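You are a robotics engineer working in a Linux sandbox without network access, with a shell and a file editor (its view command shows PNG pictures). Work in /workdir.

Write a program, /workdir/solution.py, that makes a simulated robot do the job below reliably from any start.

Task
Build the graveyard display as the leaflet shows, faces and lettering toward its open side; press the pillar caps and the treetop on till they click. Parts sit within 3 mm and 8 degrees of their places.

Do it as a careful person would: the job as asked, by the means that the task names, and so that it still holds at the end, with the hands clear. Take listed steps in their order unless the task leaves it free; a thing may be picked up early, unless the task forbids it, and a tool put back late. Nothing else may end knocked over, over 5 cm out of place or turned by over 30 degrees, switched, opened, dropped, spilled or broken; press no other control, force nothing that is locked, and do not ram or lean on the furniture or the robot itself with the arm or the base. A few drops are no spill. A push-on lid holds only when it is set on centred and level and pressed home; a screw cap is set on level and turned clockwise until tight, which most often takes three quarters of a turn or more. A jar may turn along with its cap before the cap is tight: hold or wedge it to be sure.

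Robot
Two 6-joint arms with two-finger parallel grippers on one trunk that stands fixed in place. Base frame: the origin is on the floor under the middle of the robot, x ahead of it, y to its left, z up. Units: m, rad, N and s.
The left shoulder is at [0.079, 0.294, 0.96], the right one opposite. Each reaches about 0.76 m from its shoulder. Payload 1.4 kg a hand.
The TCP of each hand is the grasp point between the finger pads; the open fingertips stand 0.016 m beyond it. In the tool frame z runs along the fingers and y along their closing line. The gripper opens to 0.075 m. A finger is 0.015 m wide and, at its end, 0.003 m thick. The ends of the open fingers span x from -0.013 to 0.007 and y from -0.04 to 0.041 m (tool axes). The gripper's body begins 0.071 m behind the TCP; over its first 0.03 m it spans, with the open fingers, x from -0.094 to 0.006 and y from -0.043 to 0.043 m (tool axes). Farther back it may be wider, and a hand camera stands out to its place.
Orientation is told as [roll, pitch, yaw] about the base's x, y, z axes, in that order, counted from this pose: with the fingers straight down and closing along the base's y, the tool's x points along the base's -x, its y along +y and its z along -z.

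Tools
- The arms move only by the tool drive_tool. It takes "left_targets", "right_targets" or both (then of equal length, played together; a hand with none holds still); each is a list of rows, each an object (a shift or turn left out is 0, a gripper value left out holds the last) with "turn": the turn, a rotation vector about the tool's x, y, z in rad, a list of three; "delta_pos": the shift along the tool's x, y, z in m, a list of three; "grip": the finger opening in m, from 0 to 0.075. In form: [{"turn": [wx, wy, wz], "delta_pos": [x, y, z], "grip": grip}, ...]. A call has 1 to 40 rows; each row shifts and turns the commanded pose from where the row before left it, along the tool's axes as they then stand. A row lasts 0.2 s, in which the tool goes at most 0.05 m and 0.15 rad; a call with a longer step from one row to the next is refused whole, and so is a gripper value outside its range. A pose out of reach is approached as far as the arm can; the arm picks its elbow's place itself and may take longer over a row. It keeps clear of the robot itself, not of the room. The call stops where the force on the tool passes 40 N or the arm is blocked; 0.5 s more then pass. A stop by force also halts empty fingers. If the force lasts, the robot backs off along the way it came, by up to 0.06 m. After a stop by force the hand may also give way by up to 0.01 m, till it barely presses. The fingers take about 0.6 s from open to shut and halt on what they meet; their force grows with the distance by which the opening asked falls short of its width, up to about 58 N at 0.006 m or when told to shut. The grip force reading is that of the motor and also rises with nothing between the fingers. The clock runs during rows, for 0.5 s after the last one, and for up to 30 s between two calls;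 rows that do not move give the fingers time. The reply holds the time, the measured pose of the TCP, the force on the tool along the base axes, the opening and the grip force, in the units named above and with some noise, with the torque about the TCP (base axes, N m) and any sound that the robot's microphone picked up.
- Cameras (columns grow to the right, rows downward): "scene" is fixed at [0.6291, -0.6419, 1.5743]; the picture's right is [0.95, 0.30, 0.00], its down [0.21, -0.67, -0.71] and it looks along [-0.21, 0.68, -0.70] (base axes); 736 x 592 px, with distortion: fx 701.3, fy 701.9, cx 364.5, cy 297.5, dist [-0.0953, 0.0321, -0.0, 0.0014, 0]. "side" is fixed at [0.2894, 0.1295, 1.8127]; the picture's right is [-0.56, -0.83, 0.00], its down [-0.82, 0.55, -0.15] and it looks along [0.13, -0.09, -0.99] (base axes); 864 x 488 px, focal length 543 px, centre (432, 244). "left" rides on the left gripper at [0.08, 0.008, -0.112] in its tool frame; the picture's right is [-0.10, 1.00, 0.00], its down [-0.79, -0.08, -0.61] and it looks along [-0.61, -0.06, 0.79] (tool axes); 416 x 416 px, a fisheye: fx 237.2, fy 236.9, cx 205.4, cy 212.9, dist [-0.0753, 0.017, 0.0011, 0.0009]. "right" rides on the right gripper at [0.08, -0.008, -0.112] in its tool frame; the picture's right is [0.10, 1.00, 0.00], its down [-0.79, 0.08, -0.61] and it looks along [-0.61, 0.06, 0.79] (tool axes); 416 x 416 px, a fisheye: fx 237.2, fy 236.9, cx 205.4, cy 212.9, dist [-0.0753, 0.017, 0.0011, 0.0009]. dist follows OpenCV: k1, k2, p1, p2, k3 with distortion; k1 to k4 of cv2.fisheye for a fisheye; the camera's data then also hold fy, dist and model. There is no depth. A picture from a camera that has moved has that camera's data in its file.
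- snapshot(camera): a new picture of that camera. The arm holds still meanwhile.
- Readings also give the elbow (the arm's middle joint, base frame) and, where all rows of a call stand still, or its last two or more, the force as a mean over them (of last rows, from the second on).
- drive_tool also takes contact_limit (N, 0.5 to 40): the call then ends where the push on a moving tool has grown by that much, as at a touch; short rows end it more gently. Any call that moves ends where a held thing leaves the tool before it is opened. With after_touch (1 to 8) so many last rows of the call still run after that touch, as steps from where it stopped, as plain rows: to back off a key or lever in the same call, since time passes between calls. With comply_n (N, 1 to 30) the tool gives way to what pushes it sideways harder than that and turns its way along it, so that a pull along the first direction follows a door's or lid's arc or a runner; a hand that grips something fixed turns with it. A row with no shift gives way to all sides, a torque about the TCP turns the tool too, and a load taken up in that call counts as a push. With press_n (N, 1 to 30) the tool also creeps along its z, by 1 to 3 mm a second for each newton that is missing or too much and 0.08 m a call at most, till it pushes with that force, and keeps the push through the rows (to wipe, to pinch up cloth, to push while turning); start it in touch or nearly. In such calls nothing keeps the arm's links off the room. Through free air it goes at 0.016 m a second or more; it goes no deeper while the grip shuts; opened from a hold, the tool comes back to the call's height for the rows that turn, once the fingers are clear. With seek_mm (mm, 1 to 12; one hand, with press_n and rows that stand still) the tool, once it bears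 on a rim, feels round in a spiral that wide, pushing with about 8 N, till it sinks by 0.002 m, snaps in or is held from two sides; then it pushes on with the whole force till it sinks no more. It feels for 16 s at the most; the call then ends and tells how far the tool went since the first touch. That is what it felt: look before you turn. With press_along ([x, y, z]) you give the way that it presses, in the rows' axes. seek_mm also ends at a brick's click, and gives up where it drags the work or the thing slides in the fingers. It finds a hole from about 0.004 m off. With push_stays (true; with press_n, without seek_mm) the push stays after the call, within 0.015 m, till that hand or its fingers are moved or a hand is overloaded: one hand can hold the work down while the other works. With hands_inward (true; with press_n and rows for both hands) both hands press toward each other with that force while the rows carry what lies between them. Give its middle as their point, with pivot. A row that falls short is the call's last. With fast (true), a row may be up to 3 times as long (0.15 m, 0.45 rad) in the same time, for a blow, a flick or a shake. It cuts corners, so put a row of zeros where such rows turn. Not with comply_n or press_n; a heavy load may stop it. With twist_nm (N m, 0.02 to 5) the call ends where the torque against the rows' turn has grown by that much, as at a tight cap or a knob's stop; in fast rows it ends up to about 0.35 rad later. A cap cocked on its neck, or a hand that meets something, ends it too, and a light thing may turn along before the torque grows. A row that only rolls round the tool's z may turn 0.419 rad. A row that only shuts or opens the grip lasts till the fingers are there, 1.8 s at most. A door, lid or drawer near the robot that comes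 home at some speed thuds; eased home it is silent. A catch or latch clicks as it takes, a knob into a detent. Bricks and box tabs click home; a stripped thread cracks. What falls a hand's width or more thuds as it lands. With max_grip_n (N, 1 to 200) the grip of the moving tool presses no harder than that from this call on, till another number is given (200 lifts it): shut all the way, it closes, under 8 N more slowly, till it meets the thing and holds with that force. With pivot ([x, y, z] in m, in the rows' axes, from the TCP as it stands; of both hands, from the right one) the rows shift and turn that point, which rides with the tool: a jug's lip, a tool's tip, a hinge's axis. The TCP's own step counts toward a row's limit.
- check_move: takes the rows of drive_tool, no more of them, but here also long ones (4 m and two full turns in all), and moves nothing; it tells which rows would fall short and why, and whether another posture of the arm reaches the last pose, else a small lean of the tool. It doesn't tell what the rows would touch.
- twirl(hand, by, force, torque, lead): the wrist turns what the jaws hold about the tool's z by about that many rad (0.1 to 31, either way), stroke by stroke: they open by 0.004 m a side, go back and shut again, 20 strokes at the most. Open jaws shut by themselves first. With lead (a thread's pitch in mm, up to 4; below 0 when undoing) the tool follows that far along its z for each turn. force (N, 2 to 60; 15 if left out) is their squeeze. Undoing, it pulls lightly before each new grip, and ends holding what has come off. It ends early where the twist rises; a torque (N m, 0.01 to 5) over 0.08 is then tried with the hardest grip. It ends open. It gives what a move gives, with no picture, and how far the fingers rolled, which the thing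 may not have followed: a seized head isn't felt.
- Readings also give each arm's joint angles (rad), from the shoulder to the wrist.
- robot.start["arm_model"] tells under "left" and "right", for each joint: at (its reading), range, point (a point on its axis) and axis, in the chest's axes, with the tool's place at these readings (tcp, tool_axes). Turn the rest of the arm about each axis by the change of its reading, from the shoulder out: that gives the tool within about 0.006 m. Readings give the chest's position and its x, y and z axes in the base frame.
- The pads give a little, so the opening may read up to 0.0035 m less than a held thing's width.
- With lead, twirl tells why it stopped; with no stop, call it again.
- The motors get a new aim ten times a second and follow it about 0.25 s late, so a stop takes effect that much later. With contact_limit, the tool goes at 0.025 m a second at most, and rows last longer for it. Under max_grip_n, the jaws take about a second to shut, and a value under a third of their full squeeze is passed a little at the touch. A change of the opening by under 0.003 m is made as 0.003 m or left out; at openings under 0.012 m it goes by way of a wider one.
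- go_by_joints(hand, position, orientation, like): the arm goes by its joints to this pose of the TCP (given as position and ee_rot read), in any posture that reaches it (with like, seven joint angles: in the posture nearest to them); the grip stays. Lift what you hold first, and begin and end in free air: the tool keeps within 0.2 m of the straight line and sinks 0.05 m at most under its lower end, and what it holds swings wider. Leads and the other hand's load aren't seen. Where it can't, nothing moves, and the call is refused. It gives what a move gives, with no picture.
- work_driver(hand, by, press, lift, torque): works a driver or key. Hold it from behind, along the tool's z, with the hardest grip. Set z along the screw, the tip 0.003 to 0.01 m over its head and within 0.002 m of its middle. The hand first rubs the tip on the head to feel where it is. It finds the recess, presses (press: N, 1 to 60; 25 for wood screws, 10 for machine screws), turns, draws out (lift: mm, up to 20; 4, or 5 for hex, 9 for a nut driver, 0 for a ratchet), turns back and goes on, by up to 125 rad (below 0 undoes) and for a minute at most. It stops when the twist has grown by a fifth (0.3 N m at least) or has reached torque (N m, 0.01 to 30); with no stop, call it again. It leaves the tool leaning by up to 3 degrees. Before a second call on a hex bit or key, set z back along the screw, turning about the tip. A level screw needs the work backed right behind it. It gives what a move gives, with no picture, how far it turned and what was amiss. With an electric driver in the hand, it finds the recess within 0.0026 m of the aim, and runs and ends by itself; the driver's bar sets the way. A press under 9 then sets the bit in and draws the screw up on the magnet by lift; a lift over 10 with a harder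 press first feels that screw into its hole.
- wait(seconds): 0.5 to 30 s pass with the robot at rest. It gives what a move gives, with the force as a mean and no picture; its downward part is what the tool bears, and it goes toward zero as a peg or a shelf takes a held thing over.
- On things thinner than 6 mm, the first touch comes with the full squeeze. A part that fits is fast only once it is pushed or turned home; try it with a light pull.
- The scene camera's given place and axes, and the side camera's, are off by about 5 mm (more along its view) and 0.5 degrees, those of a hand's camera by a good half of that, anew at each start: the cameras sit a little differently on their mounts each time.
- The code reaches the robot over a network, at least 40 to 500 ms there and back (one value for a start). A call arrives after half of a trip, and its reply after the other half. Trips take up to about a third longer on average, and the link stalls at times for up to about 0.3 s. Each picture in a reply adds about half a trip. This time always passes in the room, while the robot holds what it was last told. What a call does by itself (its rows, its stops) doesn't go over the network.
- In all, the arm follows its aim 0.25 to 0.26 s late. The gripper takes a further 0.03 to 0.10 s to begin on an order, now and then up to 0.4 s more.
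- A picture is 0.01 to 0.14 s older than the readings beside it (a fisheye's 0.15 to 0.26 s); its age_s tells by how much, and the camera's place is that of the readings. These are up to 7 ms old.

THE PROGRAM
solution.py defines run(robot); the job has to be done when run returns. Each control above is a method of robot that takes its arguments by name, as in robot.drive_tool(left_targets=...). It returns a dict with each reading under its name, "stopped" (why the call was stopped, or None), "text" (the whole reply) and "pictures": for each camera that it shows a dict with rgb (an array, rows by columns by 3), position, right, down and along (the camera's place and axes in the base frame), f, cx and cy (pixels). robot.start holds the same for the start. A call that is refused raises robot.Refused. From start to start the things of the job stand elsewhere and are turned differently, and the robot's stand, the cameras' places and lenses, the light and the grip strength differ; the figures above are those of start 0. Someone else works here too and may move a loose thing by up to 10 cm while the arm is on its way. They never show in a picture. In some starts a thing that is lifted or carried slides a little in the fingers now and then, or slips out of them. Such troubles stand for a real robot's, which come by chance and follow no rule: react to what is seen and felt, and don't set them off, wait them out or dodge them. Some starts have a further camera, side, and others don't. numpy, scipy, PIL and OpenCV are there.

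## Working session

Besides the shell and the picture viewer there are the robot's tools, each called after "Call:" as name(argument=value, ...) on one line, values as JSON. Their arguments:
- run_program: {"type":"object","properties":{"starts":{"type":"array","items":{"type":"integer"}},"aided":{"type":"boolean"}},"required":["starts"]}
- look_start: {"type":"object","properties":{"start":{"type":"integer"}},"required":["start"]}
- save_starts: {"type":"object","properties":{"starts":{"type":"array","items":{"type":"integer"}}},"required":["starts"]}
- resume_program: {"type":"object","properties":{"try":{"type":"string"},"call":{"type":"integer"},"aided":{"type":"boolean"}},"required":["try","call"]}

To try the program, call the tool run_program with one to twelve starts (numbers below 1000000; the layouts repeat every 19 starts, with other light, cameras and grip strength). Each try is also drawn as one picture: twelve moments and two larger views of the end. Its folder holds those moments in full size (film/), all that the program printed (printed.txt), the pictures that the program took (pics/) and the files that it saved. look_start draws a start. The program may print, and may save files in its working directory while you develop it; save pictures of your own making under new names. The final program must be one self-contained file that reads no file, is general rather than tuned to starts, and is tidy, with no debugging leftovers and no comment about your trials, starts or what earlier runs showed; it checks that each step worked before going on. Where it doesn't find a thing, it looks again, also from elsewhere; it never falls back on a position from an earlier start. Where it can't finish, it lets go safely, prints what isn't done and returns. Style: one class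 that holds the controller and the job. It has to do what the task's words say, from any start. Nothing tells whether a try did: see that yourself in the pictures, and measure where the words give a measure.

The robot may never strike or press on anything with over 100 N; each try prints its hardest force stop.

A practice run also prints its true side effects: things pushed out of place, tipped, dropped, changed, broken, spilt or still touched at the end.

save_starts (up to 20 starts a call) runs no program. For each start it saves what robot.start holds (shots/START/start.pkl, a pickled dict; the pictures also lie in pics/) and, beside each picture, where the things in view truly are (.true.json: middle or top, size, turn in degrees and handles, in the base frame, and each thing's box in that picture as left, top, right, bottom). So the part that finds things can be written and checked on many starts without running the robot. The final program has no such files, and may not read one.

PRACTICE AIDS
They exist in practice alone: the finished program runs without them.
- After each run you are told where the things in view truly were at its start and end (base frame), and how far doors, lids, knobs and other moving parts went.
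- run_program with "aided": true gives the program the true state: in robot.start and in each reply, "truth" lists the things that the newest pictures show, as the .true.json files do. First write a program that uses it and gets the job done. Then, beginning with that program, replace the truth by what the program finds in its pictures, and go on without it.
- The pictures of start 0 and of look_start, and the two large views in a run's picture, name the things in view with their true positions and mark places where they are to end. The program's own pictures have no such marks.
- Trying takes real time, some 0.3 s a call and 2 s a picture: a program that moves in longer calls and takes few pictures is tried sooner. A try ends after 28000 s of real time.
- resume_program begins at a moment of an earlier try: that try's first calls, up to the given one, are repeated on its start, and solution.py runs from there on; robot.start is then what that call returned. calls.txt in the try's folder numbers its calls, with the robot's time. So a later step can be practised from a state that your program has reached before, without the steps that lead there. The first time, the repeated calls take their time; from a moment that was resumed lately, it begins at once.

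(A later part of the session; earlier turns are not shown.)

```bash
cd /workdir && cat src/a_geometry.py src/b_shapes.py src/b_things.py
```

```text
from collections import Counter
from itertools import islice, product
from types import SimpleNamespace as Record

import cv2
import numpy as np
from scipy.linalg import block_diag
from scipy.ndimage import maximum_filter
from scipy.sparse.csgraph import shortest_path
from scipy.spatial import ConvexHull
from scipy.spatial.transform import Rotation

cv2.setNumThreads(1)
MM = 0.001
DEG = np.pi / 180
UNITS = np.array([MM, MM, MM, DEG, DEG, DEG])
UP = np.array([0.0, 0.0, 1.0])


# ---------------------------------------------------------------- rigid motions

def turn(vector):
    return cv2.Rodrigues(np.asarray(vector, float))[0]


def turn_vector(matrix):
    return Rotation.from_matrix(matrix).as_rotvec()


def rot_x(a):
    c, s = np.cos(a), np.sin(a)
    return np.array([[1, 0, 0], [0, c, -s], [0, s, c]])


def rot_y(a):
    c, s = np.cos(a), np.sin(a)
    return np.array([[c, 0, s], [0, 1, 0], [-s, 0, c]])


def rot_z(a):
    c, s = np.cos(a), np.sin(a)
    return np.array([[c, -s, 0], [s, c, 0], [0, 0, 1]])


def pose(position=(0, 0, 0), rotation=None):
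    out = np.eye(4)
    out[:3, 3] = position
    if rotation is not None:
        out[:3, :3] = rotation
    return out


def inverse(a):
    return pose(-a[:3, :3].T @ a[:3, 3], a[:3, :3].T)


def apply(a, points):
    return np.asarray(points) @ a[:3, :3].T + a[:3, 3]


def nudged(a, step):
    """The pose shifted by step[:3] and turned about its own origin by step[3:], in outer axes."""
    return pose(a[:3, 3] + step[:3], turn(step[3:]) @ a[:3, :3])


def difference(a, b):
    """The step that nudges b into a."""
    return np.r_[a[:3, 3] - b[:3, 3], turn_vector(a[:3, :3] @ b[:3, :3].T)]


def shifted(a, shift):
    return pose(a[:3, 3] + shift, a[:3, :3])


def turned_about(a, point, vector):
    rotation = turn(vector)
    return pose(point + rotation @ (a[:3, 3] - point), rotation @ a[:3, :3])


def least_turn(start, end):
    """The rotation vector that takes one direction to another."""
    axis = np.cross(start, end)
    return np.arctan2(norm(axis), np.dot(start, end)) * (axis / norm(axis) if norm(axis) > 1e-9 else np.array([1.0, 0, 0]))


def skew(v):
    return np.array([[0, -v[2], v[1]], [v[2], 0, -v[0]], [-v[1], v[0], 0]])


def norm(v):
    return float(np.linalg.norm(v))


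def wrap(angle, period=2 * np.pi):
    return (angle + period / 2) % period - period / 2


def yaw_of(a):
    return np.arctan2(a[1, 0] - a[0, 1], a[0, 0] + a[1, 1])


def lean_of(a):
    return np.arccos(np.clip(a[2, 2], -1, 1))


# ---------------------------------------------------------------- models (sizes in mm)

# Tones of the paints, less the table's: logarithms of brightness, of red over green and of blue over green.
PAINTS = {
    "table": (0, 0, 0), "grass": (-0.56, -0.025, -0.435), "bare": (-0.6, 0.28, -0.35), "peg": (-0.1, 0.26, -0.36),
    "label": (0.32, 0.16, -0.21), "text": (-0.1, 0.17, -0.21), "stone": (-0.3, 0.105, -0.045),
    "groove": (-0.9, 0.1, -0.045), "ink": (-1.1, 0.12, -0.06), "writing": (-0.6, 0.1, -0.045),
    "iron": (-1.25, 0.13, -0.09), "bark": (-1.15, 0.27, -0.19), "soil": (-1.25, 0.18, -0.2),
    "moss": (-1.15, -0.085, -0.66), "orange": (-0.2, 0.78, -0.87), "yellow": (0.05, 0.24, -1.08),
    "stalk": (-0.9, 0.15, -0.62), "white": (0.25, 0.115, -0.06), "hair": (-0.8, 1.12, -0.14),
    "dress": (-0.95, 0.52, 0.67), "wood": (-0.05, 0.31, -0.38), "hand": (-1.15, 0.13, -0.08),
    "paper": (0.35, 0.13, -0.09), "other": (0, 0.13, -0.09),
}
PAINT_TONES = np.array(list(PAINTS.values()), np.float32)
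CLUTTER = list(PAINTS).index("paper")


def solid(points, paint, holes=()):
    """The convex hull of points, less the solids in holes."""
    points = np.asarray(points, float) * MM
    hull = ConvexHull(points)
    planes = hull.equations[np.sort(np.unique(np.round(hull.equations, 5), axis=0, return_index=True)[1])]
    corners = points[hull.vertices]
    outline = corners
    if np.ptp(points, axis=0).max() > 40 * MM and len(corners) <= 16:
        outline = np.concatenate([(corners[:, None] * k + corners * (1 - k)).reshape(-1, 3) for k in (0.25, 0.5)])
    return Record(normals=planes[:, :3], offsets=-planes[:, 3], corners=corners, outline=outline,
                  triangles=points[hull.simplices], paint=list(PAINTS).index(paint), holes=holes)


def moved(solids, place):
    out = []
    for part in solids:
        normals = part.normals @ place[:3, :3].T
        out.append(Record(normals=normals, offsets=part.offsets + normals @ place[:3, 3],
                          corners=apply(place, part.corners), outline=apply(place, part.outline),
                          triangles=apply(place, part.triangles), paint=part.paint,
                          holes=moved(part.holes, place)))
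    return out


def block(x, y, width, depth, low, high):
    return [(x + i * width / 2, y + j * depth / 2, z) for i in (-1, 1) for j in (-1, 1) for z in (low, high)]


def lathe(profile, x=0.0, y=0.0, sides=20):
    """Points of a body of revolution about z, from (radius, height) pairs."""
    angles = (np.arange(sides) + 0.5) * 2 * np.pi / sides
    grow = 2 / (1 + np.cos(np.pi / sides))
    return [(x + grow * r * np.cos(a), y + grow * r * np.sin(a), z) for r, z in profile for a in angles]


def egg(centre, radii, sides=12):
    rings = (np.arange(sides // 2) + 0.5) * 2 * np.pi / sides
    return np.array(lathe(zip(np.sin(rings), np.cos(rings)), sides=sides)) * np.multiply(radii, 1.02) + centre


def limb(start, end, start_radius, end_radius, sides=8):
    axis = np.subtract(end, start)
    onto = Rotation.align_vectors([axis], [UP])[0].as_matrix()
    profile = [(0.6 * start_radius, -0.6 * start_radius), (start_radius, 0), (end_radius, norm(axis)),
               (0.6 * end_radius, norm(axis) + 0.6 * end_radius)]
    return np.array(lathe(profile, sides=sides)) @ onto.T + start


def model(solids):
    """Solids gathered into one shape, with tables over all their faces."""
    normals, paints = [], []
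    for part in solids:
        for piece, sign in [(part, 1)] + [(hole, -1) for hole in part.holes]:
            piece.first = len(paints)
            normals.append(sign * piece.normals)
            paints += [piece.paint] * len(piece.normals)
    corners = np.concatenate([part.corners for part in solids])
    low, high = corners.min(0), corners.max(0)
    steps = np.linspace(0, 1, 5 if norm(high - low) > 0.1 else 2)
    frame = low + (high - low) * np.stack(np.meshgrid(steps, steps, steps), -1).reshape(-1, 3)
    return Record(solids=solids, normals=np.concatenate(normals), paints=np.array(paints), low=low, high=high,
                  frame=frame, corners=corners, radius=norm(high - low) / 2, middle=(low + high) / 2)


def thinned(points, spacing):
    return points[np.unique(np.round(points / spacing), axis=0, return_index=True)[1]]


def skin(shape, spacing):
    """Points all over the outside of a shape."""
    points = [shape.corners]
    for triangle in np.concatenate([part.triangles for part in shape.solids]):
        count = int(np.ptp(triangle, axis=0).max() / (0.7 * spacing)) + 1
        if count > 1:
            i, j = np.triu_indices(count + 1)
            points.append(np.stack([i, j - i, count - j], 1) @ triangle / count)
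    return thinned(np.concatenate(points), spacing)


def dotted(shape, count):
    """Dots spread evenly over the outside of a shape, each with its paint and its patch's area as a normal."""
    triangles = np.concatenate([part.triangles for part in shape.solids])
    owners = np.repeat(np.arange(len(shape.solids)), [len(part.triangles) for part in shape.solids])
    normals = np.cross(triangles[:, 1] - triangles[:, 0], triangles[:, 2] - triangles[:, 0]) / 2
    areas = np.linalg.norm(normals, axis=1)
    chosen = np.searchsorted(np.cumsum(areas), (np.arange(count) + 0.5) / count * areas.sum())
    a, b = np.outer([0.7549, 0.5698], np.arange(count) + 0.5) % 1
    points = np.einsum("kn,nkj->nj", [1 - np.sqrt(a), np.sqrt(a) * b, np.sqrt(a) * (1 - b)], triangles[chosen])
    normals, owners = normals[chosen] / areas[chosen, None], owners[chosen]
    middles = np.array([part.corners.mean(0) for part in shape.solids])
    normals *= np.sign(np.sum(normals * (points - middles[owners]), 1))[:, None]
    paints = np.array([part.paint for part in shape.solids])[owners]
    for hole in [hole for part in shape.solids for hole in part.holes]:
        paints[depth_outside([hole], points) < 0] = hole.paint
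    kept = depth_outside(shape.solids, points + 1e-5 * normals) > 0
    return Record(points=points[kept].T.astype(np.float32), paints=paints[kept], middle=shape.middle,
                  normals=(normals[kept].T * areas.sum() / count).astype(np.float32))


def depth_outside(solids, points):
    """How far each point lies outside the nearest of the solids (a little less near their edges)."""
    return np.min([(part.normals @ points.T - part.offsets[:, None]).max(0) for part in solids], 0)


PEGS = np.array([(-38, -2), (-36, -42), (6, -46), (42, -6)])


def plinth_shape():
    pockets = [block(i * 68, j * 68, 18.8, 18.8, 4, 18) for i in (-1, 1) for j in (-1, 1)]
    pockets += [block(4, 38, 31, 10.8, 4, 18), block(42, 38, 13, 8.8, 4, 18), block(4, 4, 25.2, 33.2, 4, 18),
                lathe([(8.5, 4), (8.5, 18)], -36, 36)]
    return model([solid(block(0, 0, 168, 168, 0, 16), "grass", [solid(pocket, "bare") for pocket in pockets]),
                  solid(block(0, -74, 84.3, 13.3, 15, 16.3), "label"), solid(block(0, -74, 77, 5.5, 15, 16.35), "text")]
                 + [solid(lathe([(2.7, 15), (2.7, 25.2), (2, 27)], x, y, 12), "peg") for x, y in PEGS])


def pillar_shape():
    grooves = [solid(block(s * 10.1, 0, 10, 5.2, 11.8, 70), "groove") for s in (-1, 1)]
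    grooves += [solid(block(0, s * 10.1, 5.2, 10, 11.8, 70), "groove") for s in (-1, 1)]
    return model([solid(block(0, 0, 18, 18, 0, 10.6), "stone"),
                  solid(block(0, 0, 17.7, 17.7, 9.6, 57.2), "stone", grooves),
                  solid(lathe([(4.3, 56), (4.3, 61.3), (1.9, 64.3)], sides=10), "stone")])


def cap_shape():
    return model([solid(lathe([(11.5, 0), (11.7, 5), (11.3, 7.4), (3, 8.8)], sides=16), "stone",
                        [solid(lathe([(4.2, -3), (4.2, 7)], sides=10), "groove")]),
                  solid(egg((0, 0, 16), (6.65, 6.65, 6.5)), "stone")])


def headstone_shape():
    outline = [(15 * np.cos(a), 39.7 + 14.9 * np.sin(a)) for a in np.linspace(0, np.pi, 9)] + [(15, 0), (-15, 0)]
    return model([solid([(x, y, z) for x, z in outline for y in (-5, 5)], "stone"),
                  solid(block(0, -5, 21, 0.2, 37.3, 44.4), "writing")])


def cross_shape():
    return model([solid(block(0, 0, 12, 8, 0, 57.5), "stone"), solid(block(0, 0, 28, 8, 37, 46), "stone")])


def trunk_shape():
    return model([solid(lathe([(7.6, 0), (7.6, 13.6), (6, 61.4)], sides=14), "bark"),
                  solid(lathe([(2.8, 60), (2.8, 68.3), (0.8, 71)], sides=10), "bark")])


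def treetop_shape():
    boughs = [[(-3.7, 1.2, 13.5), (-9.6, 7.8, 28.4), (-9.8, 10.3, 33.9), (-16.3, 12, 47.2)],
              [(5.9, 4.1, 16.9), (11.4, 6.1, 26.4), (15.5, 6.4, 35.1), (20.3, 10.3, 42.7)],
              [(0.6, -3.9, 15.7), (1.4, -9.7, 23.1), (-1.4, -12.9, 33.5), (0.5, -19.4, 41.5)]]
    twigs = [[(-10.5, 5.4, 25.8), (-17.3, 2.4, 28.9), (-21.9, 1, 35.7)], [(-10, 9, 32.6), (-4.8, 10.2, 38.4), (0.7, 12, 47.8)],
             [(14.8, 5, 31.9), (11.5, 0, 39.9), (11.4, -3.3, 47.8)], [(-1.5, -11.9, 35), (-3.7, -8.6, 39), (-7.1, -5, 48.4)],
             [(0.1, -9.5, 24.7), (8.7, -15.7, 28.7), (12.5, -19, 35.3)]]
    solids = [solid(lathe([(8.2, 0), (8.5, 3.5), (8.4, 12.3), (3.6, 20.6)], sides=14), "bark",
                    [solid(lathe([(3.8, -3), (3.8, 10)], sides=10), "soil")])]
    for lines, radii in ((boughs, (3.2, 2.7, 1.95, 0.95)), (twigs, (1.6, 1.2, 0.55))):
        solids += [solid(limb(line[i], line[i + 1], radii[i], radii[i + 1], 6), "bark")
                   for line in lines for i in range(len(line) - 1)]
    return model(solids)


def mound_shape():
    moss = np.array(lathe([(1, 20.5), (1, 24), (0.71, 26.5)], sides=12)) * (12, 16.1, 1)
    return model([solid(block(0, 0, 23.8, 32, 0, 21.5), "soil"), solid(moss, "moss")])


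def pumpkin_shape(paint, radii, height, top):
    profile = zip(radii, np.array([0, 0.13, 0.36, 0.6, 0.85, 1]) * height)
    return model([solid(lathe(profile, sides=14), paint),
                  solid(lathe([(2.6, height - 2), (1.6, top)], sides=6), "stalk")])


def ghost_shape():
    sheet = solid(lathe([(11.8, 0), (9.7, 27), (8.8, 33), (6.5, 37), (3.5, 39)], sides=16), "white")
    eyes = [solid(egg((s * 3.85, -8.3, 28.9), (1.7, 1.2, 2.2), 6), "ink") for s in (-1, 1)]
    return model([sheet, solid(egg((0, -9.5, 21.9), (1.8, 1.2, 2.5), 6), "ink")] + eyes)


def doll_shape():
    solids = [solid(lathe([(11, 0), (11.5, 3), (10.4, 11), (7.3, 20.5)], sides=14), "dress"),
              solid(egg((0, -0.2, 32.1), (10.5, 10.5, 10.5)), "white"),
              solid(egg((0, 0, 0), (13.3, 12.8, 9.1)) @ rot_x(-0.75).T + (0, 4.5, 35.9), "hair"),
              solid(lathe([(10.5, 21), (9.5, 24)], sides=10), "white"),
              solid(egg((0, -10.6, 32.9), (1.5, 1, 1.3), 6), "hair")]
    for s in (-1, 1):
        solids += [solid(limb((s * 9.6, -1.4, 17.7), (s * 10.5, -7.4, 9.4), 2.3, 2.3, 6), "white"),
                   solid(limb((s * 5.8, -6, 4.2), (s * 7.9, -16, 3.9), 3.1, 3.1, 6), "white"),
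                   solid(egg((s * 8, -17, 4.6), (3.1, 2.6, 4.6), 6), "ink"),
                   solid(egg((s * 3.9, -9, 35.3), (1.3, 1, 1.3), 6), "ink")]
    return model(solids)


def fence_shape():
    solids = [solid(block(s * 59.7, 0, 5.6, 3.6, 0, 44), "iron") for s in (-1, 1)]
    solids += [solid(block(0, 0, 123, 4, low, high), "iron") for low, high in ((4, 8), (30, 33.3))]
    for x in np.arange(-5, 6) * 9.83:
        solids += [solid(block(x, 0, 1.9, 1.9, 4, 39.2), "iron"),
                   solid(block(x, 0, 3.9, 1.9, 39, 39.2) + [(x, 0, 44)], "iron")]
    return model(solids)


def rack_shape():
    slots = [solid(block(0, k * 38.2, 128, 5.6, 4, 30), "bare") for k in (-1, 0, 1)]
    return model([solid(block(0, 0, 142.6, 107.4, 0, 14.6), "wood", slots)])


def stand_shape():
    slots = [block(-51.9, 0, 31.4, 11, 4, 30), block(7.5, 0, 14, 9, 4, 30), lathe([(8.7, 4), (8.7, 30)], 61.8, 0, 14)]
    return model([solid(block(0, 0, 156, 40, 0, 13), "wood", [solid(slot, "bare") for slot in slots])])


def leaflet_shape(x=0.0, y=0.0):
    """A leaning card on its easel, from the middle of its foot."""
    card = [(x + i * 210, y + j + 99 * k, 280 * k) for i in (-1, 1) for j in (0, 3) for k in (0, 1)]
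    return model([solid(card, "paper"), solid(block(x, y + 68, 420, 130, 0, 3) + card[1::2], "other")])


def bench_shape():
    """The table, the wall and the other kit, from the middle of the fence rack."""
    return model([solid(block(500, -2, 1250, 500, -30, 0), "table"), solid(block(500, 455, 2400, 400, -100, 900), "other"),
                  solid(block(533.5, -102.5, 47, 195, 0, 14), "wood"), solid(block(533, -125, 22, 130, 14, 32), "other"),
                  solid(lathe([(4, 14), (4, 95)], 533, -18, 6), "wood"), solid(egg((533, -18, 106), (19, 19, 23), 8), "other"),
                  solid(block(840, -95, 520, 270, 0, 35), "other"), solid(block(840, -40, 400, 110, 0, 90), "other")]
                 + leaflet_shape(740, 110).solids)


def hand_shape(side, gap):
    """The two fingers and their slides, in the tool's frame."""
    def section(z, outer, far, inner):
        return [(x, y, z) for x in (6.3, far) for y in (inner, outer)]

    def slab(x0, x1, y0, y1, z0, z1):
        return [(x, y, z) for x in (x0, x1) for y in (y0, y1) for z in (z0, z1)]

    def finger(points, s):
        return solid([(x, side * s * (gap / MM / 2 + y), z) for x, y, z in points], "hand")

    solids = []
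    knuckle = section(-4.3, 5.3, -20.9, 0.6)
    for s, upper in ((1, section(-51.3, 24, -59.5, 3.2) + section(-70.7, 24.5, -75.5, 4.2)),
                     (-1, section(-55.1, 25.8, -62.6, 3.4) + section(-62.7, 25.3, -68.9, 3.8))):
        solids += [finger(section(15.5, 2.75, -4.8, 0.4) + section(9.3, 4.5, -10.9, 0.5) + knuckle, s),
                   finger(knuckle + upper, s)]
    return model(solids + [finger(slab(7, -12, -34.6, 5, -64.5, -70.7), 1), finger(slab(7, -12, -34.6, -6, -70.7, -78), 1),
                           finger(slab(-80, 0, 4, 24.5, -70.7, -66.7), 1)])


PALM = model([solid(block(-40, 0, 96, 92, -99, -73), "hand"), solid(lathe([(33, -95), (33, -170)], -44, 0, 12), "hand")])


BEAM = model([solid(block(60, 0, 270, 900, 815, 900), "hand"), solid(lathe([(45, 900), (45, 1900)], 10, 0, 8), "hand")])
BENCH = bench_shape()
FURNITURE = model(bench_shape().solids[1:])
OPEN_TABLE = model([solid(block(700, 0, 1000, 2000, 710, 740), "table")])
TABLE = 0.74
ROUND = 24
X, Y, Z = np.eye(3)


def make_kind(name, shape, turns, pinches=(), rests=(), rights=0, bulk=None, rough=0.2, face=()):
    """turns: in how many yaws it looks the same. pinches: middle, yaw of the closing line (None for any) and width.

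    rests: what points up when it lies on the table. rights: from what lean, in degrees, it falls upright.
    face: marks that tell its front, as dark spots, plain spots beside them, their normal and their contrast."""
    return Record(name=name, shape=shape, turns=turns, pinches=pinches, rights=rights, bulk=bulk or shape, grasps=None,
                  rough=rough * MM, face=face,
                  rests=[np.array(up) / norm(up) for up in (Z, *rests)], points=skin(bulk or shape, 0.006),
                  dots=dotted(shape, 240 if shape.radius < 0.06 else 900))


def upright_pinches(heights, yaw, width):
    return [((0, 0, z), yaw, width) for z in heights]


KINDS = {kind.name: kind for kind in [
    make_kind("plinth", plinth_shape(), 1, [((*(a + b) / 2, 23.5), np.arctan2(*(b - a)[::-1]) / DEG, norm(b - a) + 5.4)
                                            for a, b in zip(PEGS, PEGS[1:])], rough=0.08),
    make_kind("rack", rack_shape(), 2), make_kind("stand", stand_shape(), 1), make_kind("leaflet", leaflet_shape(), 1),
    make_kind("yellow pumpkin", pumpkin_shape("yellow", (7.5, 9.8, 11.3, 11.2, 9.2, 5), 18.3, 23.6), ROUND,
              upright_pinches([8], None, 23), [X, (1, 0, -1)], 20, rough=0.4),
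    make_kind("orange pumpkin", pumpkin_shape("orange", (8, 12.3, 14.7, 14.6, 12, 5), 23.5, 28.8), ROUND,
              upright_pinches([11], None, 30), [X, (1, 0, -1)], 20, rough=0.4),
    make_kind("mound", mound_shape(), 2, upright_pinches([10, 18.5], 0, 24) + upright_pinches([10, 18.5], 90, 32),
              [X, Y, -Z], 20, rough=0.3),
    make_kind("cross", cross_shape(), 2, upright_pinches([26, 41, 51], 90, 8) + upright_pinches([26, 53], 0, 12)
              + [((0, y, 41.5), 0, 28) for y in (0, -3, 3)], [Y]),
    make_kind("headstone", headstone_shape(), 1, upright_pinches([28, 42], 90, 10) + upright_pinches([22], 0, 30)
              + [((0, y, 34), 0, 30) for y in (0, -3, 3)],
              [X, -X, Y, -Y], face=[([(x, -5, z) for x in np.arange(-9, 10, 1.5) for z in (38.5, 41, 43.5)],
                                     [(x, -5, z) for x in np.arange(-8, 9, 2) for z in (21, 24, 47.5)], -Y, 0.16)]),
    make_kind("doll", doll_shape(), 1, upright_pinches([15.5], None, 22), [X, -X, -Y, (0, 1, 0.2)],
              bulk=model([solid(lathe([(11.5, 0), (11.5, 20), (10, 38), (5, 45)], sides=16), "dress"),
                          solid(block(0, -10, 21, 16, 0, 7), "white")]), rough=0.5),
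    make_kind("ghost", ghost_shape(), 1, upright_pinches([12, 20], None, 22), [X, -X, Y, -Y], rough=0.4,
              face=[([(x, y, z)], [(0.9 * x, 0.9 * y, z + 4.5), (x, y, z - 4.5), (x - 3.8, y + 1, z), (x + 3.8, y + 1, z)],
                     np.array([x, y, 2]) / norm([x, y, 2]), 0.6)
                    for x, y, z in ((-3.85, -8.9, 28.9), (3.85, -8.9, 28.9), (0, -10.3, 21.9))]),
    make_kind("trunk", trunk_shape(), ROUND, upright_pinches([26, 40, 54], None, 14), [X]),
    make_kind("pillar", pillar_shape(), 4, upright_pinches([24, 37, 49], 0, 18), [X]),
    make_kind("fence", fence_shape(), 2, [((x, 0, z), 90, 4) for x in (0, -30, 30) for z in (32, 38)], [Y],
              bulk=model([solid(block(0, 0, 125, 4, 0, 44), "iron")]), rough=0.12),
    make_kind("cap", cap_shape(), ROUND, upright_pinches([7], None, 23.4), [X, (0.9, 0, -0.42)], 30),
    make_kind("treetop", treetop_shape(), 1, upright_pinches([6], None, 17),
              [(-0.06, -0.99, 0.1), (0.89, 0.44, 0.1), (-0.8, 0.6, 0.1)], rough=0.4)]}


def make_seat(name, kind, x, y, z, depth, yaw=0, on=(), base="plinth"):
    """A place for a part on a base: how deep the part goes in, and the seats whose parts carry it."""
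    return Record(name=name, kind=KINDS[kind], place=pose(np.array([x, y, z]) * MM, rot_z(yaw * DEG)),
                  depth=depth * MM, on=on, base=base, clicks=kind in ("cap", "treetop"))


CORNERS = {"back left": (-68, 68), "back right": (68, 68), "front left": (-68, -68), "front right": (68, -68)}
SEATS = [make_seat(kind, kind, x, y, z, 12 if z == 4 else 11) for kind, x, y, z in (
    ("yellow pumpkin", -36, -42, 16), ("orange pumpkin", 42, -6, 16), ("mound", 4, 4, 4), ("cross", 42, 38, 4),
    ("headstone", 4, 38, 4), ("doll", 6, -46, 16), ("ghost", -38, -2, 16), ("trunk", -36, 36, 4))]
SEATS += [make_seat(corner + " pillar", "pillar", x, y, 4, 12) for corner, (x, y) in CORNERS.items()]
SEATS += [make_seat("back fence", "fence", 0, 68, 16, 45.5, 0, ("back left pillar", "back right pillar")),
          make_seat("left fence", "fence", -68, 0, 16, 45.5, 90, ("front left pillar", "back left pillar")),
          make_seat("right fence", "fence", 68, 0, 16, 45.5, 90, ("front right pillar", "back right pillar"))]
SEATS += [make_seat(corner + " cap", "cap", x, y, 61.5, 7.2, 0, (corner + " pillar",)) for corner, (x, y) in CORNERS.items()]
SEATS += [make_seat("treetop", "treetop", -36, 36, 65.4, 9.6, 0, ("trunk",))]

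SLOTS = [make_seat(f"slot {k + 2}", "fence", 0, k * 38.2, 4, 10.6, base="rack") for k in (-1, 0, 1)]
SLOTS += [make_seat(kind + " slot", kind, x, 0, 4, 9, base="stand") for kind, x in (("headstone", -51.9), ("cross", 7.5), ("trunk", 61.8))]

STAND_ON_BENCH = pose((0.3885, 0.003, 0))
LANDMARKS = dotted(model([solid(block(215, -85, 680, 330, -1, 0), "table"), BENCH.solids[2]] + KINDS["rack"].shape.solids
                         + moved(KINDS["stand"].shape.solids, STAND_ON_BENCH)), 2400)
LEAFLET_FOOT = dotted(model([solid([(i * 210, j + 35 * k, 99 * k) for i in (-1, 1) for j in (0, 1) for k in (0, 1)], "paper")]), 1500)
```

```bash
cd /workdir && cat src/d_arms.py src/d_grasps.py src/g_plan.py
```

```text
# ---------------------------------------------------------------- the arms

JOINT_LOW = np.array([-2.583, -1.536, 0.035, -1.536, 0.035, -2.059])
JOINT_HIGH = np.array([3.019, 2.059, 3.054, 1.536, 3.107, 2.059])
JOINT_READINGS = [0, 1, 3, 4, 5, 6]
JOINT_LAG = np.array([4.0, 16.0, 10.0, 9.5, 9.5, 7.3]) * 1e-3
JOINT_PLAY = np.array([2.7, 1.5, 1.5, 1.5, 1.5, 1.5]) * 1e-3
DRIFT = np.diag(np.repeat([0.3 * MM, 0.001], 3) ** 2)
UPPER_ARM, FOREARM, ELBOW_BEND = 0.264, np.hypot(0.245, 0.06), np.arctan2(0.06, 0.245)
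WRIST_TO_TOOL = np.array([0.044, 0, 0.1664])
LINKS = np.array([pose(offset) for offset in ((0, 0, 0), (0.02, 0, 0), (0, 0, UPPER_ARM), (-0.06, 0, 0.245),
                                              (0, 0, 0.074), (0, 0, 0), WRIST_TO_TOOL)])
JOINT_AXES = np.array([2, 1, 1, 1, 0, 2])
JOINT_STIFFNESS = np.array([80.0, 80.0, 75.0, 10.0, 10.0, 10.0])
LINK_MASSES = [(1, (0, 0, 0.13), 1.2), (2, (-0.05, 0, 0.12), 0.9), (3, (0, 0, 0.06), 0.4), (4, (0, 0, 0.03), 0.35),
               (5, (0.005, 0, 0.07), 0.7)]
CAMERA_MOUNTS = {1: pose((0.08, 0.008, -0.1116), turn((-0.4950, -0.5468, 1.6012))),
                 -1: pose((0.08, -0.008, -0.1116), turn((-0.5330, -0.4824, 1.4158)))}
DOWNWARD = np.diag([-1.0, 1.0, -1.0])

# What lies between a joint's reading and its true angle, in mrad, as mean and spread: wander with the
# posture, offset, sag per N m, play against the last motion, and play taken up by the wrist's weight.
FLAW_MEANS = np.r_[np.zeros(12), 0.74, 0, 5, 6, -2.7, -0.8, -0.1, -0.4, -1.2, -0.8, 2.2, 0.9, 0.7] * 1e-3
FLAW_SPREADS = np.r_[0.6, 0.6, 0.7, 1.5, 1.5, 1.5, 7, 9, 9, 40, 25, 40, 0.3, 0.7, 1.4, 6, 0.9, 0.5, 0.4, 0.6, 0.8, 0.8,
                     1, 0.7, 0.7] * 1e-3


def arm_root(side):
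    return pose((0.06, 0.3 * side, 0.96))


def arm_frames(side, q):
    """The frames of the six joints and of the tool, from the arm's root, for one or many sets of angles."""
    angles = (np.asarray(q) - [0, 0, 0, 0, np.pi / 2, 0]) * [-side, 1, 1, 1, -side, -side]
    frames = np.broadcast_to(LINKS, angles.shape[:-1] + LINKS.shape).copy()
    joints, i, j = np.arange(6), (JOINT_AXES + 1) % 3, (JOINT_AXES + 2) % 3
    frames[..., joints, i, i] = frames[..., joints, j, j] = np.cos(angles)
    frames[..., joints, j, i], frames[..., joints, i, j] = np.sin(angles), -np.sin(angles)
    for k in range(1, 7):
        frames[..., k, :, :] = frames[..., k - 1, :, :] @ frames[..., k, :, :]
    return frames


def joint_axes(side, frames):
    return np.array([-side * UP, frames[1, :3, 1], frames[2, :3, 1], frames[3, :3, 1], -side * frames[4, :3, 0],
                     -side * frames[5, :3, 2]])


def arm_jacobian(side, frames):
    axes = joint_axes(side, frames)
    return np.vstack([np.cross(axes, frames[6, :3, 3] - frames[:6, :3, 3]).T, axes.T])


def solve_arm(side, tools):
    """Joint angles for tool poses given from the arm's root, and how much the stretched arm has to spare."""
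    turns = tools[..., :3, :3]
    wrist = tools[..., :3, 3] - turns @ WRIST_TO_TOOL
    bearing = np.arctan2(wrist[..., 1], wrist[..., 0])
    c, s = np.cos(bearing)[..., None], np.sin(bearing)[..., None]
    ahead, across = c * turns[..., 0, :] + s * turns[..., 1, :], c * turns[..., 1, :] - s * turns[..., 0, :]
    swing = np.arcsin(np.clip(-across[..., 2], -1, 1))
    pitch = np.arctan2(ahead[..., 2], turns[..., 2, 2]) % (2 * np.pi)
    roll = np.arctan2(across[..., 0], across[..., 1])
    x = np.hypot(wrist[..., 0], wrist[..., 1]) - 0.02 - 0.074 * np.sin(pitch)
    y = wrist[..., 2] - 0.074 * np.cos(pitch)
    span = np.hypot(x, y)
    bend = np.arccos(np.clip((span ** 2 - UPPER_ARM ** 2 - FOREARM ** 2) / (2 * UPPER_ARM * FOREARM), -1, 1))
    shoulder = np.arctan2(x, y) - np.arctan2(FOREARM * np.sin(bend), UPPER_ARM + FOREARM * np.cos(bend))
    q = np.stack([-side * bearing, shoulder, bend + ELBOW_BEND, pitch - shoulder - bend - ELBOW_BEND,
                  np.pi / 2 - side * swing, -side * roll], -1)
    return q, UPPER_ARM + FOREARM - span


def flaw_table(side, q, way):
    """The matrix that turns an arm's flaws into errors of its joint angles."""
    frames = arm_frames(side, q)
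    moments = np.zeros((6, 3))
    for link, centre, mass in LINK_MASSES:
        moments[:link + 1] += 9.81 * mass * (apply(frames[link], centre) - frames[:link + 1, :3, 3])
    axes = joint_axes(side, frames)
    load = moments[:, 0] * axes[:, 1] - moments[:, 1] * axes[:, 0]
    return np.hstack([np.eye(6), np.eye(6), np.diag(load)[:, 1:5], np.diag(way), np.diag(np.tanh(load / 0.03))[:, 3:]])


def hand_turn(bearing, tilt):
    """A hand that points down, then is tilted so that its fingers reach out toward the bearing."""
    return rot_z(bearing) @ rot_y(-tilt) @ DOWNWARD


def lever(offset):
    """The matrix that carries a nudge about one point over to a point this far from it."""
    out = np.eye(6)
    out[:3, 3:] = -skew(offset)
    return out


def both(rotation):
    return np.kron(np.eye(2), rotation)


# ---------------------------------------------------------------- room for the arm

def row_of_balls(start, end, radius, count):
    return np.c_[np.linspace(start, end, count), np.full(count, radius)] * MM


def finger_balls(fine):
    """Balls (x, y, z, radius) that cover the finger on the tool's +y side when the hand is shut."""
    tip, stem = hand_shape(1, 0).solids[:2]
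    groups = [(skin(model([tip]), 0.0035 if fine else 0.01), 0), (skin(model([stem]), 0.009 if fine else 0.02), 1.5 * MM)]
    return np.vstack([np.c_[points, np.full(len(points), radius)] for points, radius in groups]
                     + [row_of_balls((-70, y, -67), (-96, y, -67), 6, 4) for y in (8, 20)])


FINGER_BALLS = {fine: finger_balls(fine) for fine in (False, True)}
PALM_BALLS = np.vstack([row_of_balls((-2, y, -81), (-88, y, -81), 12, 6) for y in (-34, -12, 12, 34)]
                       + [row_of_balls((-44, 0, -100), (-44, 0, -175), 32, 4), row_of_balls((-82, 0, -98), (0, 0, 0), 18, 1)])
LINK_BALLS = [(1, row_of_balls((0, 0, 130), (0, 0, 264), 42, 4)), (2, row_of_balls((-55, 0, 30), (-60, 0, 245), 38, 7)),
              (3, row_of_balls((0, 0, 40), (-62, 0, 68), 43, 2))]


def hand_balls(sides, gap, fine):
    """Balls that cover the hand, with the camera as it sits on the given sides, in the tool's frame."""
    finger = FINGER_BALLS[fine] + [0, gap / 2, 0, 0]
    cameras = [row_of_balls((-10, 0, -112), (75, 8 * side, -121), 8, 9) for side in sides]
    cameras += [row_of_balls((88.5, 9 * side, -123), (0, 0, 0), 17, 1) for side in sides]
    return np.vstack([finger, finger * [1, -1, 1, 1], PALM_BALLS] + cameras)


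def carried(places, balls):
    """The middles of the balls for each of many poses, as x, y and z tables."""
    rows = np.moveaxis(places[:, :3], 1, 0).astype(np.float32)
    return rows @ np.c_[balls[:, :3], np.ones(len(balls))].T.astype(np.float32)


def make_obstacle(shape, place, margin=0.0):
    solids = moved(shape.solids, place)
    lows, highs = (np.array([pick(part.corners, 0) for part in solids]) for pick in (np.min, np.max))
    return Record(solids=solids, lows=lows, highs=highs, margin=margin)


def clearance(middles, radii, obstacles, horizon=0.02):
    """For each row of balls, the least room between them and the obstacles, up to a horizon."""
    room = np.full(middles.shape[1], horizon)
    low, high = (middles - radii).min(2), (middles + radii).max(2)
    for obstacle in obstacles:
        reach = horizon + obstacle.margin
        start, end = obstacle.lows.min(0)[:, None] - reach, obstacle.highs.max(0)[:, None] + reach
        rows = np.flatnonzero(np.all((high > start) & (low < end), 0))
        if not len(rows):
            continue
        near = middles[:, rows]
        row, ball = np.nonzero(np.all((near + radii > start[..., None]) & (near - radii < end[..., None]), 0))
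        points = near[:, row, ball]
        gaps = np.full(len(row), reach)
        for part, start, end in zip(obstacle.solids, obstacle.lows, obstacle.highs):
            boxed = np.maximum(start[:, None] - points, points - end[:, None]).max(0) - radii[ball]
            close = np.flatnonzero(boxed < gaps)
            outside = (part.normals @ points[:, close] - part.offsets[:, None]).max(0) - radii[ball[close]]
            gaps[close] = np.minimum(gaps[close], np.maximum(outside, boxed[close]))
        np.minimum.at(room, rows[row], gaps - obstacle.margin)
    return room


# ---------------------------------------------------------------- grasps

PAD_SPOTS = np.array([(-0.5, 0, 10.5), (-2, 0, 4), (0.3, 0, 13.5)]) * MM
OPENING = 9 * MM
WIDE = 75 * MM
STAND_OFF = 45 * MM
HOVER = 26 * MM
FINGERTIPS = np.array([0.75, 0, 15.5]) * MM
FORK = np.array([0, -1.5, 20.5]) * MM
FORK_PRESSES = np.array([pose(FORK, hand_turn(yaw * DEG, 15 * DEG)) @ pose(-FINGERTIPS) for yaw in (0, 180, 50, 230, 117, 297)])
FENCE_HOLDS = np.array([pose((x, 0, 0.035), hand_turn(yaw * DEG, tilt * DEG)) @ pose(-PAD_SPOTS[0])
                        for x, yaw, tilt in product((-0.03, 0, 0.03), (0, 180), (0, 20, 40))])
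FENCE_LEANS = (0, -8, 8, -14, 14, -20, 20, -26, 26, -32, 32)


def grasp_table(kind):
    """All ways to pinch a kind, by family and variant. Any variant of a family leaves the thing held alike."""
    if kind.grasps:
        return kind.grasps
    leans = FENCE_LEANS if kind.name == "fence" else (0,)
    variants = np.array([(2 * np.pi * k / kind.turns, lean * DEG) for k in range(kind.turns) for lean in leans])
    spins = np.array([pose(rotation=rot_z(spin)) for spin in variants[:, 0]])
    families = []
    for middle, yaw, width in kind.pinches:
        yaws = np.arange(12, 372, 15) if yaw is None else np.arange(yaw, yaw + 360, 90 if kind.turns == 4 else 180)
        for closing in yaws[yaws - yaws[0] < 360 / kind.turns]:
            for tilt in np.arange(-180, 180, 10):
                for spot in PAD_SPOTS[:3 if kind.name in ("trunk", "cross", "headstone", "cap") else 2]:
                    attitude = hand_turn((closing - 90) * DEG, tilt * DEG)
                    tools = [pose(np.multiply(middle, MM), rot_x(lean * DEG) @ attitude) @ pose(-spot) for lean in leans]
                    families.append((tools, width * MM, spot))
    tools = spins @ np.tile([family[0] for family in families], (1, kind.turns, 1, 1))
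    widths, spots = (np.array([family[k] for family in families]) for k in (1, 2))
    openings = widths[:, None] + OPENING + 0.024 * np.abs(np.sin(variants[:, 1]))
    costs = (spots[:, 2:] > 12 * MM) + np.abs(variants[:, 1]) / (8 * DEG)
    own = [make_obstacle(kind.bulk, np.eye(4))]
    for width in np.unique(widths):
        rows = np.flatnonzero(widths == width)
        for gap, back, needed in ((width + OPENING, 0, 1.5), (width + OPENING, 0.012, 1.5), (width + OPENING, 0.026, 1.5),
                                  (width, 0, -1.6)):
            balls = hand_balls((-1, 1), gap, True)
            room = clearance(carried(tools[rows, 0] @ pose((0, 0, -back)), balls), balls[:, 3], own, 0.002)
            costs[rows[room < needed * MM]] = np.inf
    kept = np.isfinite(costs[:, 0])
    held = spins @ tools[:, :1]
    middles = held[:, 0, :3, 3] + (held[:, 0, :3, :3] @ spots[..., None])[..., 0]
    costs += np.abs(middles) @ np.array([[8], [250 * (kind.name != "plinth")], [0]])
    kind.grasps = Record(tools=tools[kept], held=held[kept], openings=openings[kept], costs=costs[kept],
                         widths=widths[kept], spots=spots[kept], leaning=variants[:, 1] != 0)
    return kind.grasps


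def make_move(arm, grasps, family, variant):
    return Record(arm=arm, choice=(family, variant), width=grasps.widths[family], spot=grasps.spots[family],
                  grasp=grasps.tools[family, variant], held=grasps.held[family, variant],
                  opening=grasps.openings[family, variant], leaning=grasps.leaning[variant])


def approaches(tools, rise):
    """The tool poses, and poses on the ways to them along the fingers and from above."""
    return np.array([tools] + [way for k in (0.4, 1) for way in (tools @ pose(-Z * k * STAND_OFF), pose(Z * k * rise) @ tools)])


def resting(shape, rotation, x, y, floor=TABLE):
    """The pose of a shape that is turned so and lies on a floor with its middle over x, y."""
    middle = rotation @ shape.middle
    return pose((x - middle[0], y - middle[1], floor - (shape.corners @ rotation[2]).min()), rotation)


    # ------------------------------------------------------------ planning

    def obstacles(self, without=()):
        """All that an arm must keep clear of, but for the table's top and the other arm."""
        out, margin = [make_obstacle(BEAM, np.eye(4), 0.02)], 5 * MM / (1 + 2 * (self.busy.failures if self.busy else 0))
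        if not self.rack.lost:
            out.append(make_obstacle(FURNITURE, self.where(self.rack), margin))
        return out + [make_obstacle(thing.kind.bulk, self.where(thing), margin * (thing is self.leaflet))
                      for thing in self.things if thing not in without and not thing.lost]

    def other(self, arm):
        return self.arms[arm is self.arms[0]]

    def arm_obstacle(self, arm, posture, gap, margin):
        middles, radii = self.arm_balls(arm, posture[None], gap, False)
        corners = middles[:, 0].T[:, None] + radii[:, None, None] * np.vstack([np.eye(3), -np.eye(3)])
        return make_obstacle(model([solid(corners.reshape(-1, 3) / MM, "hand")]), np.eye(4), margin)

    @staticmethod
    def posture(arm):
        return arm.angles + flaw_table(arm.side, arm.angles, arm.way) @ arm.flaws

    @staticmethod
    def arm_balls(arm, postures, gap, fine, load=None):
        frames = arm.root.place @ arm_frames(arm.side, postures)
        groups = LINK_BALLS + [(6, hand_balls([arm.side], gap, fine))]
        if load is not None:
            groups.append((6, np.c_[load, np.zeros(len(load))]))
        return (np.concatenate([carried(frames[:, link], balls) for link, balls in groups], 2),
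                np.concatenate([balls[:, 3] for _, balls in groups]).astype(np.float32))

    def room_for(self, arm, postures, gap, obstacles, fine=True, load=None, horizon=0.012):
        """The room that the arm has in each posture. The fingertips may come closer to the table than to things."""
        middles, radii = self.arm_balls(arm, postures, gap, fine, load)
        heights = middles[2] - radii - TABLE
        over_table = np.where((radii > 0) | (not fine), heights, np.minimum(3 * heights + MM, heights + 6 * MM)).min(1)
        from_root = (np.hypot(*(middles[:2, :, 13:] - arm.root.place[:2, 3, None, None])) - radii[13:] - 0.085).min(1)
        return np.min([over_table, from_root, clearance(middles, radii, obstacles, horizon)], 0)

    @staticmethod
    def strain(arm, tools):
        """Postures for tool poses, and a cost that grows without bound toward the ends of the arm's range."""
        postures, spare = solve_arm(arm.side, inverse(arm.root.place) @ tools)
        margin = np.minimum(postures - JOINT_LOW - np.maximum(arm.flaws[6:12], 0),
                            JOINT_HIGH - postures + np.minimum(arm.flaws[6:12], 0)).min(-1)
        with np.errstate(divide="ignore"):
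            cost = 0.05 / np.maximum(margin - 0.03, 0) + 0.08 / np.sqrt(np.maximum(spare - 0.5 * MM, 0))
        return postures, cost

    def make_station(self, grasps, place, care=1.0, extra=0.0, source=False, seat=None):
        """A pose at which a thing is taken up or put down, with hopeful costs of all grasps of both arms there."""
        tools = place @ grasps.tools
        slant = np.abs((place @ grasps.held)[..., 2, 1])
        hopeful = (slant < (0.5 if source else 0.3)) & (tools[..., 2, 2] < -0.15) & (source | ~grasps.leaning)
        tools = tools[hopeful]
        lowest = np.min([tools[:, 2] @ point - radius for point, radius in (
            ((0.0885, 0, -0.123, 1), 0.02), ((-0.097, 0, -0.065, 1), 0.008), ((0, 0, 0.015, 1), 0))], 0)
        shared = ((grasps.costs + extra + 12 * slant)[hopeful] + care * 2.5 * (1 + tools[:, 2, 2])
                  + np.where(lowest < TABLE, np.inf, 0))
        if seat and seat.kind.name == "cap" and not source:
            overhang = np.linalg.norm(tools[:, :2] @ (-0.044, 0, -0.24, 1) - place[:2, 3], axis=1)
            shared += np.where(overhang < 0.08, (overhang / 0.06) ** 4, np.inf)
        costs = np.full((2,) + hopeful.shape, np.inf, np.float32)
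        for row, arm in zip(costs, self.arms):
            row[hopeful] = shared + care * self.strain(arm, tools)[1]
        return Record(place=place, costs=costs, checked=np.isinf(costs), best=costs.min(2), settles=None, seat=seat,
                      rise=max(STAND_OFF, seat.depth + HOVER) if seat else STAND_OFF)

    def source_station(self, thing, grasps):
        """The station at which a thing is now. After failures chance has a say in the grasp."""
        seat = next((seat for seat in SEATS if seat.kind is thing.kind and self.occupant(seat) is thing), None)
        whims = self.chance.exponential(0.6 * thing.failures, (len(grasps.costs), 1))
        station = self.make_station(grasps, self.where(thing), 0.5, whims, True, seat)
        for index, arm in enumerate(self.arms):
            if arm.held is thing:
                station.costs[:], station.checked[:] = np.inf, True
                station.costs[(index, *arm.grasp)] = 0
                station.best = station.costs.min(2)
        return station

    def check_station(self, station, grasps, index, beyond, obstacles):
        """Replace the most promising hopeful costs of one arm at a station by true ones."""
        arm = self.arms[index]
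        promise = np.where(station.checked[index], np.inf, station.costs[index] + beyond[:, None]).ravel()
        chosen = np.argsort(promise)[:40]
        families, variants = np.unravel_index(chosen[np.isfinite(promise[chosen])], grasps.costs.shape)
        for opening in np.unique(grasps.openings[families, variants]):
            at = tuple(k[grasps.openings[families, variants] == opening] for k in (families, variants))
            ways = approaches(station.place @ grasps.tools[at], station.rise)
            postures, strain = self.strain(arm, ways)
            room = self.room_for(arm, postures.reshape(-1, 6), opening, obstacles).reshape(len(ways), -1).min(0)
            with np.errstate(divide="ignore"):
                station.costs[index][at] += 3 * MM / np.maximum(room - 0.7 * MM, 0) - 0.26 + 0.2 * (strain.max(0) - strain[0])
            station.checked[index][at] = True
        station.best = station.costs.min(2)

    def free_spots(self, thing, obstacles):
        """Roomy spots on the table: one near each arm and one between them."""
        grid = np.stack(np.meshgrid(np.arange(-0.08, 0.48, 0.01), np.arange(-0.205, 0.05, 0.01), [0.008]), -1)
        points = apply(self.where(self.rack), grid.reshape(-1, 3))
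        room = clearance(points.T[..., None], np.zeros(1), obstacles + self.reserved, 0.07) - thing.shape.radius
        spots = []
        for wish in ((0.42, 0.2), (0.42, -0.2), (0.38, 0.0)):
            score = np.where(room > 0.008, room - 0.2 * np.linalg.norm(points[:, :2] - wish, axis=1), -np.inf)
            for spot in spots:
                score[np.linalg.norm(points[:, :2] - spot, axis=1) < 0.05] = -np.inf
            if np.isfinite(score.max()):
                spots.append(points[score.argmax(), :2])
        return spots

    def stopovers(self, thing, grasps, obstacles):
        """Stations where the thing can be set down and taken anew: on the table or, for a fence, in the rack."""
        kind, stations = thing.kind, []
        if kind.name == "fence":
            return [self.make_station(grasps, self.seat_pose(slot), seat=slot) for slot in SLOTS
                    if slot.kind is kind and not self.occupant(slot)]
        now, held = self.where(thing)[2, :3], thing.parent in self.arms
        ups = [Z] + (kind.rests[1:] if held or now[2] < -0.5 else [now] if now[2] < 0.9 else [])
        for x, y in self.free_spots(thing, obstacles):
            for up in ups:
                for yaw in np.arange(0, 360 / kind.turns if up is Z else 360, 30) * DEG:
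                    place = resting(thing.shape, rot_z(yaw) @ turn(least_turn(up, Z)), x, y)
                    stations.append(self.make_station(grasps, place, 0.5, 0.0 if up is Z else 0.5))
                if up is Z and now[2] < 0.5 and kind.rights:
                    upright = stations[-1]
                    for yaw in np.arange(0, 360, 30) * DEG:
                        for lean in np.array([X, Y][:1 if kind.turns == ROUND else 2]) * kind.rights * DEG:
                            stations.append(self.make_station(grasps, resting(thing.shape, rot_z(yaw) @ turn(lean), x, y), 0.5, 1.0))
                            stations[-1].settles = upright
        return stations

    def plan(self, things, goals=None, seat=None, ignored=()):
        """The first move of the cheapest way to bring one of the things to a goal pose or else to any free spot."""
        moves = []
        for indirect in (False, True):
            for thing in things:
                grasps, obstacles = grasp_table(thing.kind), self.obstacles([thing, *ignored])
                stops = self.stopovers(thing, grasps, self.obstacles([thing])) if indirect or goals is None else []
                ends = stops if goals is None else [self.make_station(grasps, goal, seat=seat) for goal in goals]
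                move = ends and self.cheapest(grasps, self.source_station(thing, grasps), stops * indirect, ends, obstacles)
                if move:
                    move.thing = thing
                    moves.append(move)
            if goals is None or min((move.cost for move in moves), default=np.inf) < 7:
                break
        return min(moves, key=lambda move: move.cost, default=None)

    def make_room(self, things, goals, seat):
        """A move that takes a loose part out of the way of the hand that is to fetch one of the things."""
        ends = np.array([self.where(things[0])] + ([self.seat_pose(seat)] if seat else []))[:, :3, 3]
        loose = [thing for thing in self.parts if not thing.lost and thing not in [*things, *self.seated.values()]]
        loose.sort(key=lambda thing: np.linalg.norm(ends - self.where(thing)[:3, 3], axis=1).min())
        for count in (1, 2, 4, 8):
            move = self.plan(things, goals, seat, loose[:count])
            if move:
                postures = self.strain(move.arm, approaches(np.array([self.where(move.thing) @ move.grasp, move.tool]), move.lift))[0]
                blockers = [thing for thing in loose[:count] if self.room_for(move.arm, postures.reshape(-1, 6), move.opening, [
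                    make_obstacle(thing.kind.bulk, self.where(thing))]).min() < 2 * MM]
                self.reserved += [self.arm_obstacle(move.arm, posture, move.opening, 0.01) for posture in postures[0]]
                return self.plan(blockers) if blockers else move
        return None

    def cheapest(self, grasps, source, stops, ends, obstacles):
        for _ in range(60):
            layers = [(ends, np.zeros(len(ends)))]
            onward = [np.min([end.best for end in ends], 0)]
            for _ in range(3 if stops else 0):
                layers.append((stops, np.array([((stop.settles or stop).best + onward[-1]).min() + 2 for stop in stops])))
                onward.append(np.min([stop.best + value for stop, value in zip(*layers[-1])], 0))
            totals = [(source.best + cost).min() for cost in onward]
            if not np.isfinite(min(totals)):
                return None
            station, moves, sure = source, [], True
            for level in range(int(np.argmin(totals)), -1, -1):
                index, family = np.unravel_index((station.best + onward[level]).argmin(), station.best.shape)
                stations, values = layers[level]
                target = stations[np.argmin([other.best[index, family] for other in stations] + values)]
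                taking, putting = (s.costs[index, family].argmin() for s in (station, target))
                move = make_move(self.arms[index], grasps, family, taking)
                move.cost, move.lift, move.seat, move.goal = min(totals), station.rise, target.seat, target.place
                move.tool = target.place @ grasps.tools[family, putting]
                moves.append(move)
                for one, variant, beyond in ((station, taking, onward[level]), (target, putting, station.best)):
                    if not one.checked[index, family, variant]:
                        sure = False
                        self.check_station(one, grasps, index, beyond[index], obstacles)
                station = target.settles or target
            if sure:
                return moves[0]
        return None

    def route(self, arm, goal, gap):
        """Postures that lead to the goal posture clear of everything, or None."""
        start, other = self.posture(arm), self.other(arm)
        obstacles = self.obstacles([arm.held]) + [self.arm_obstacle(other, self.posture(other), other.gap, 0.03)]
        load = apply(arm.held.place, arm.held.kind.points) if arm.held else None
        weights = np.array([0.5, 0.5, 0.4, 0.25, 0.2, 0.08])

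        def room(postures):
            return self.room_for(arm, postures, gap, obstacles, False, load, 0.03)

        share, lift, fold = self.chance.random((3, 90, 1))
        share = np.clip(2 * share - 0.5, 0, 1)
        nodes = (start + share * (goal - start) + lift ** 2 * [0, -0.9, 0, 0, 0, 0]
                 + (1.3 * fold - 0.3) * lift * [0, -0.4, 0.9, -0.6, 0, 0])
        nodes[60:] += self.chance.normal(size=(30, 6)) * [0.2, 0.1, 0.1, 0.3, 0.3, 0.4]
        nodes = np.clip(nodes, JOINT_LOW + 0.12, JOINT_HIGH - 0.12)
        nodes = np.vstack([start, goal, nodes[room(nodes) > 0.02]])
        at_ends = room(nodes[:2])
        lengths = np.linalg.norm((nodes[:, None] - nodes) * weights, axis=-1)
        costs, checked = lengths + 0.04, set()
        for _ in range(150):
            total, before = shortest_path(costs, indices=1, return_predecessors=True)
            if total[0] > 100:
                return None
            path = [0]
            while path[-1] != 1:
                path.append(before[path[-1]])
            legs = [leg for leg in zip(path, path[1:]) if leg not in checked]
            if not legs:
                return nodes[path]
            for a, b in legs:
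                postures = np.linspace(nodes[a], nodes[b], int(lengths[a, b] / 0.012) + 2)
                from_ends = np.linalg.norm((postures[:, None] - nodes[:2]) * weights, axis=-1)
                wanted = np.minimum(0.028, (at_ends + 0.35 * from_ends).min(1))
                lack = np.max(wanted - room(postures))
                costs[a, b] = costs[b, a] = costs[a, b] + (1000 if lack > max(0.3 * at_ends.min(), 0.002) + 0.003 else 15 * max(lack, 0))
                checked |= {(a, b), (b, a)}
        return None
```

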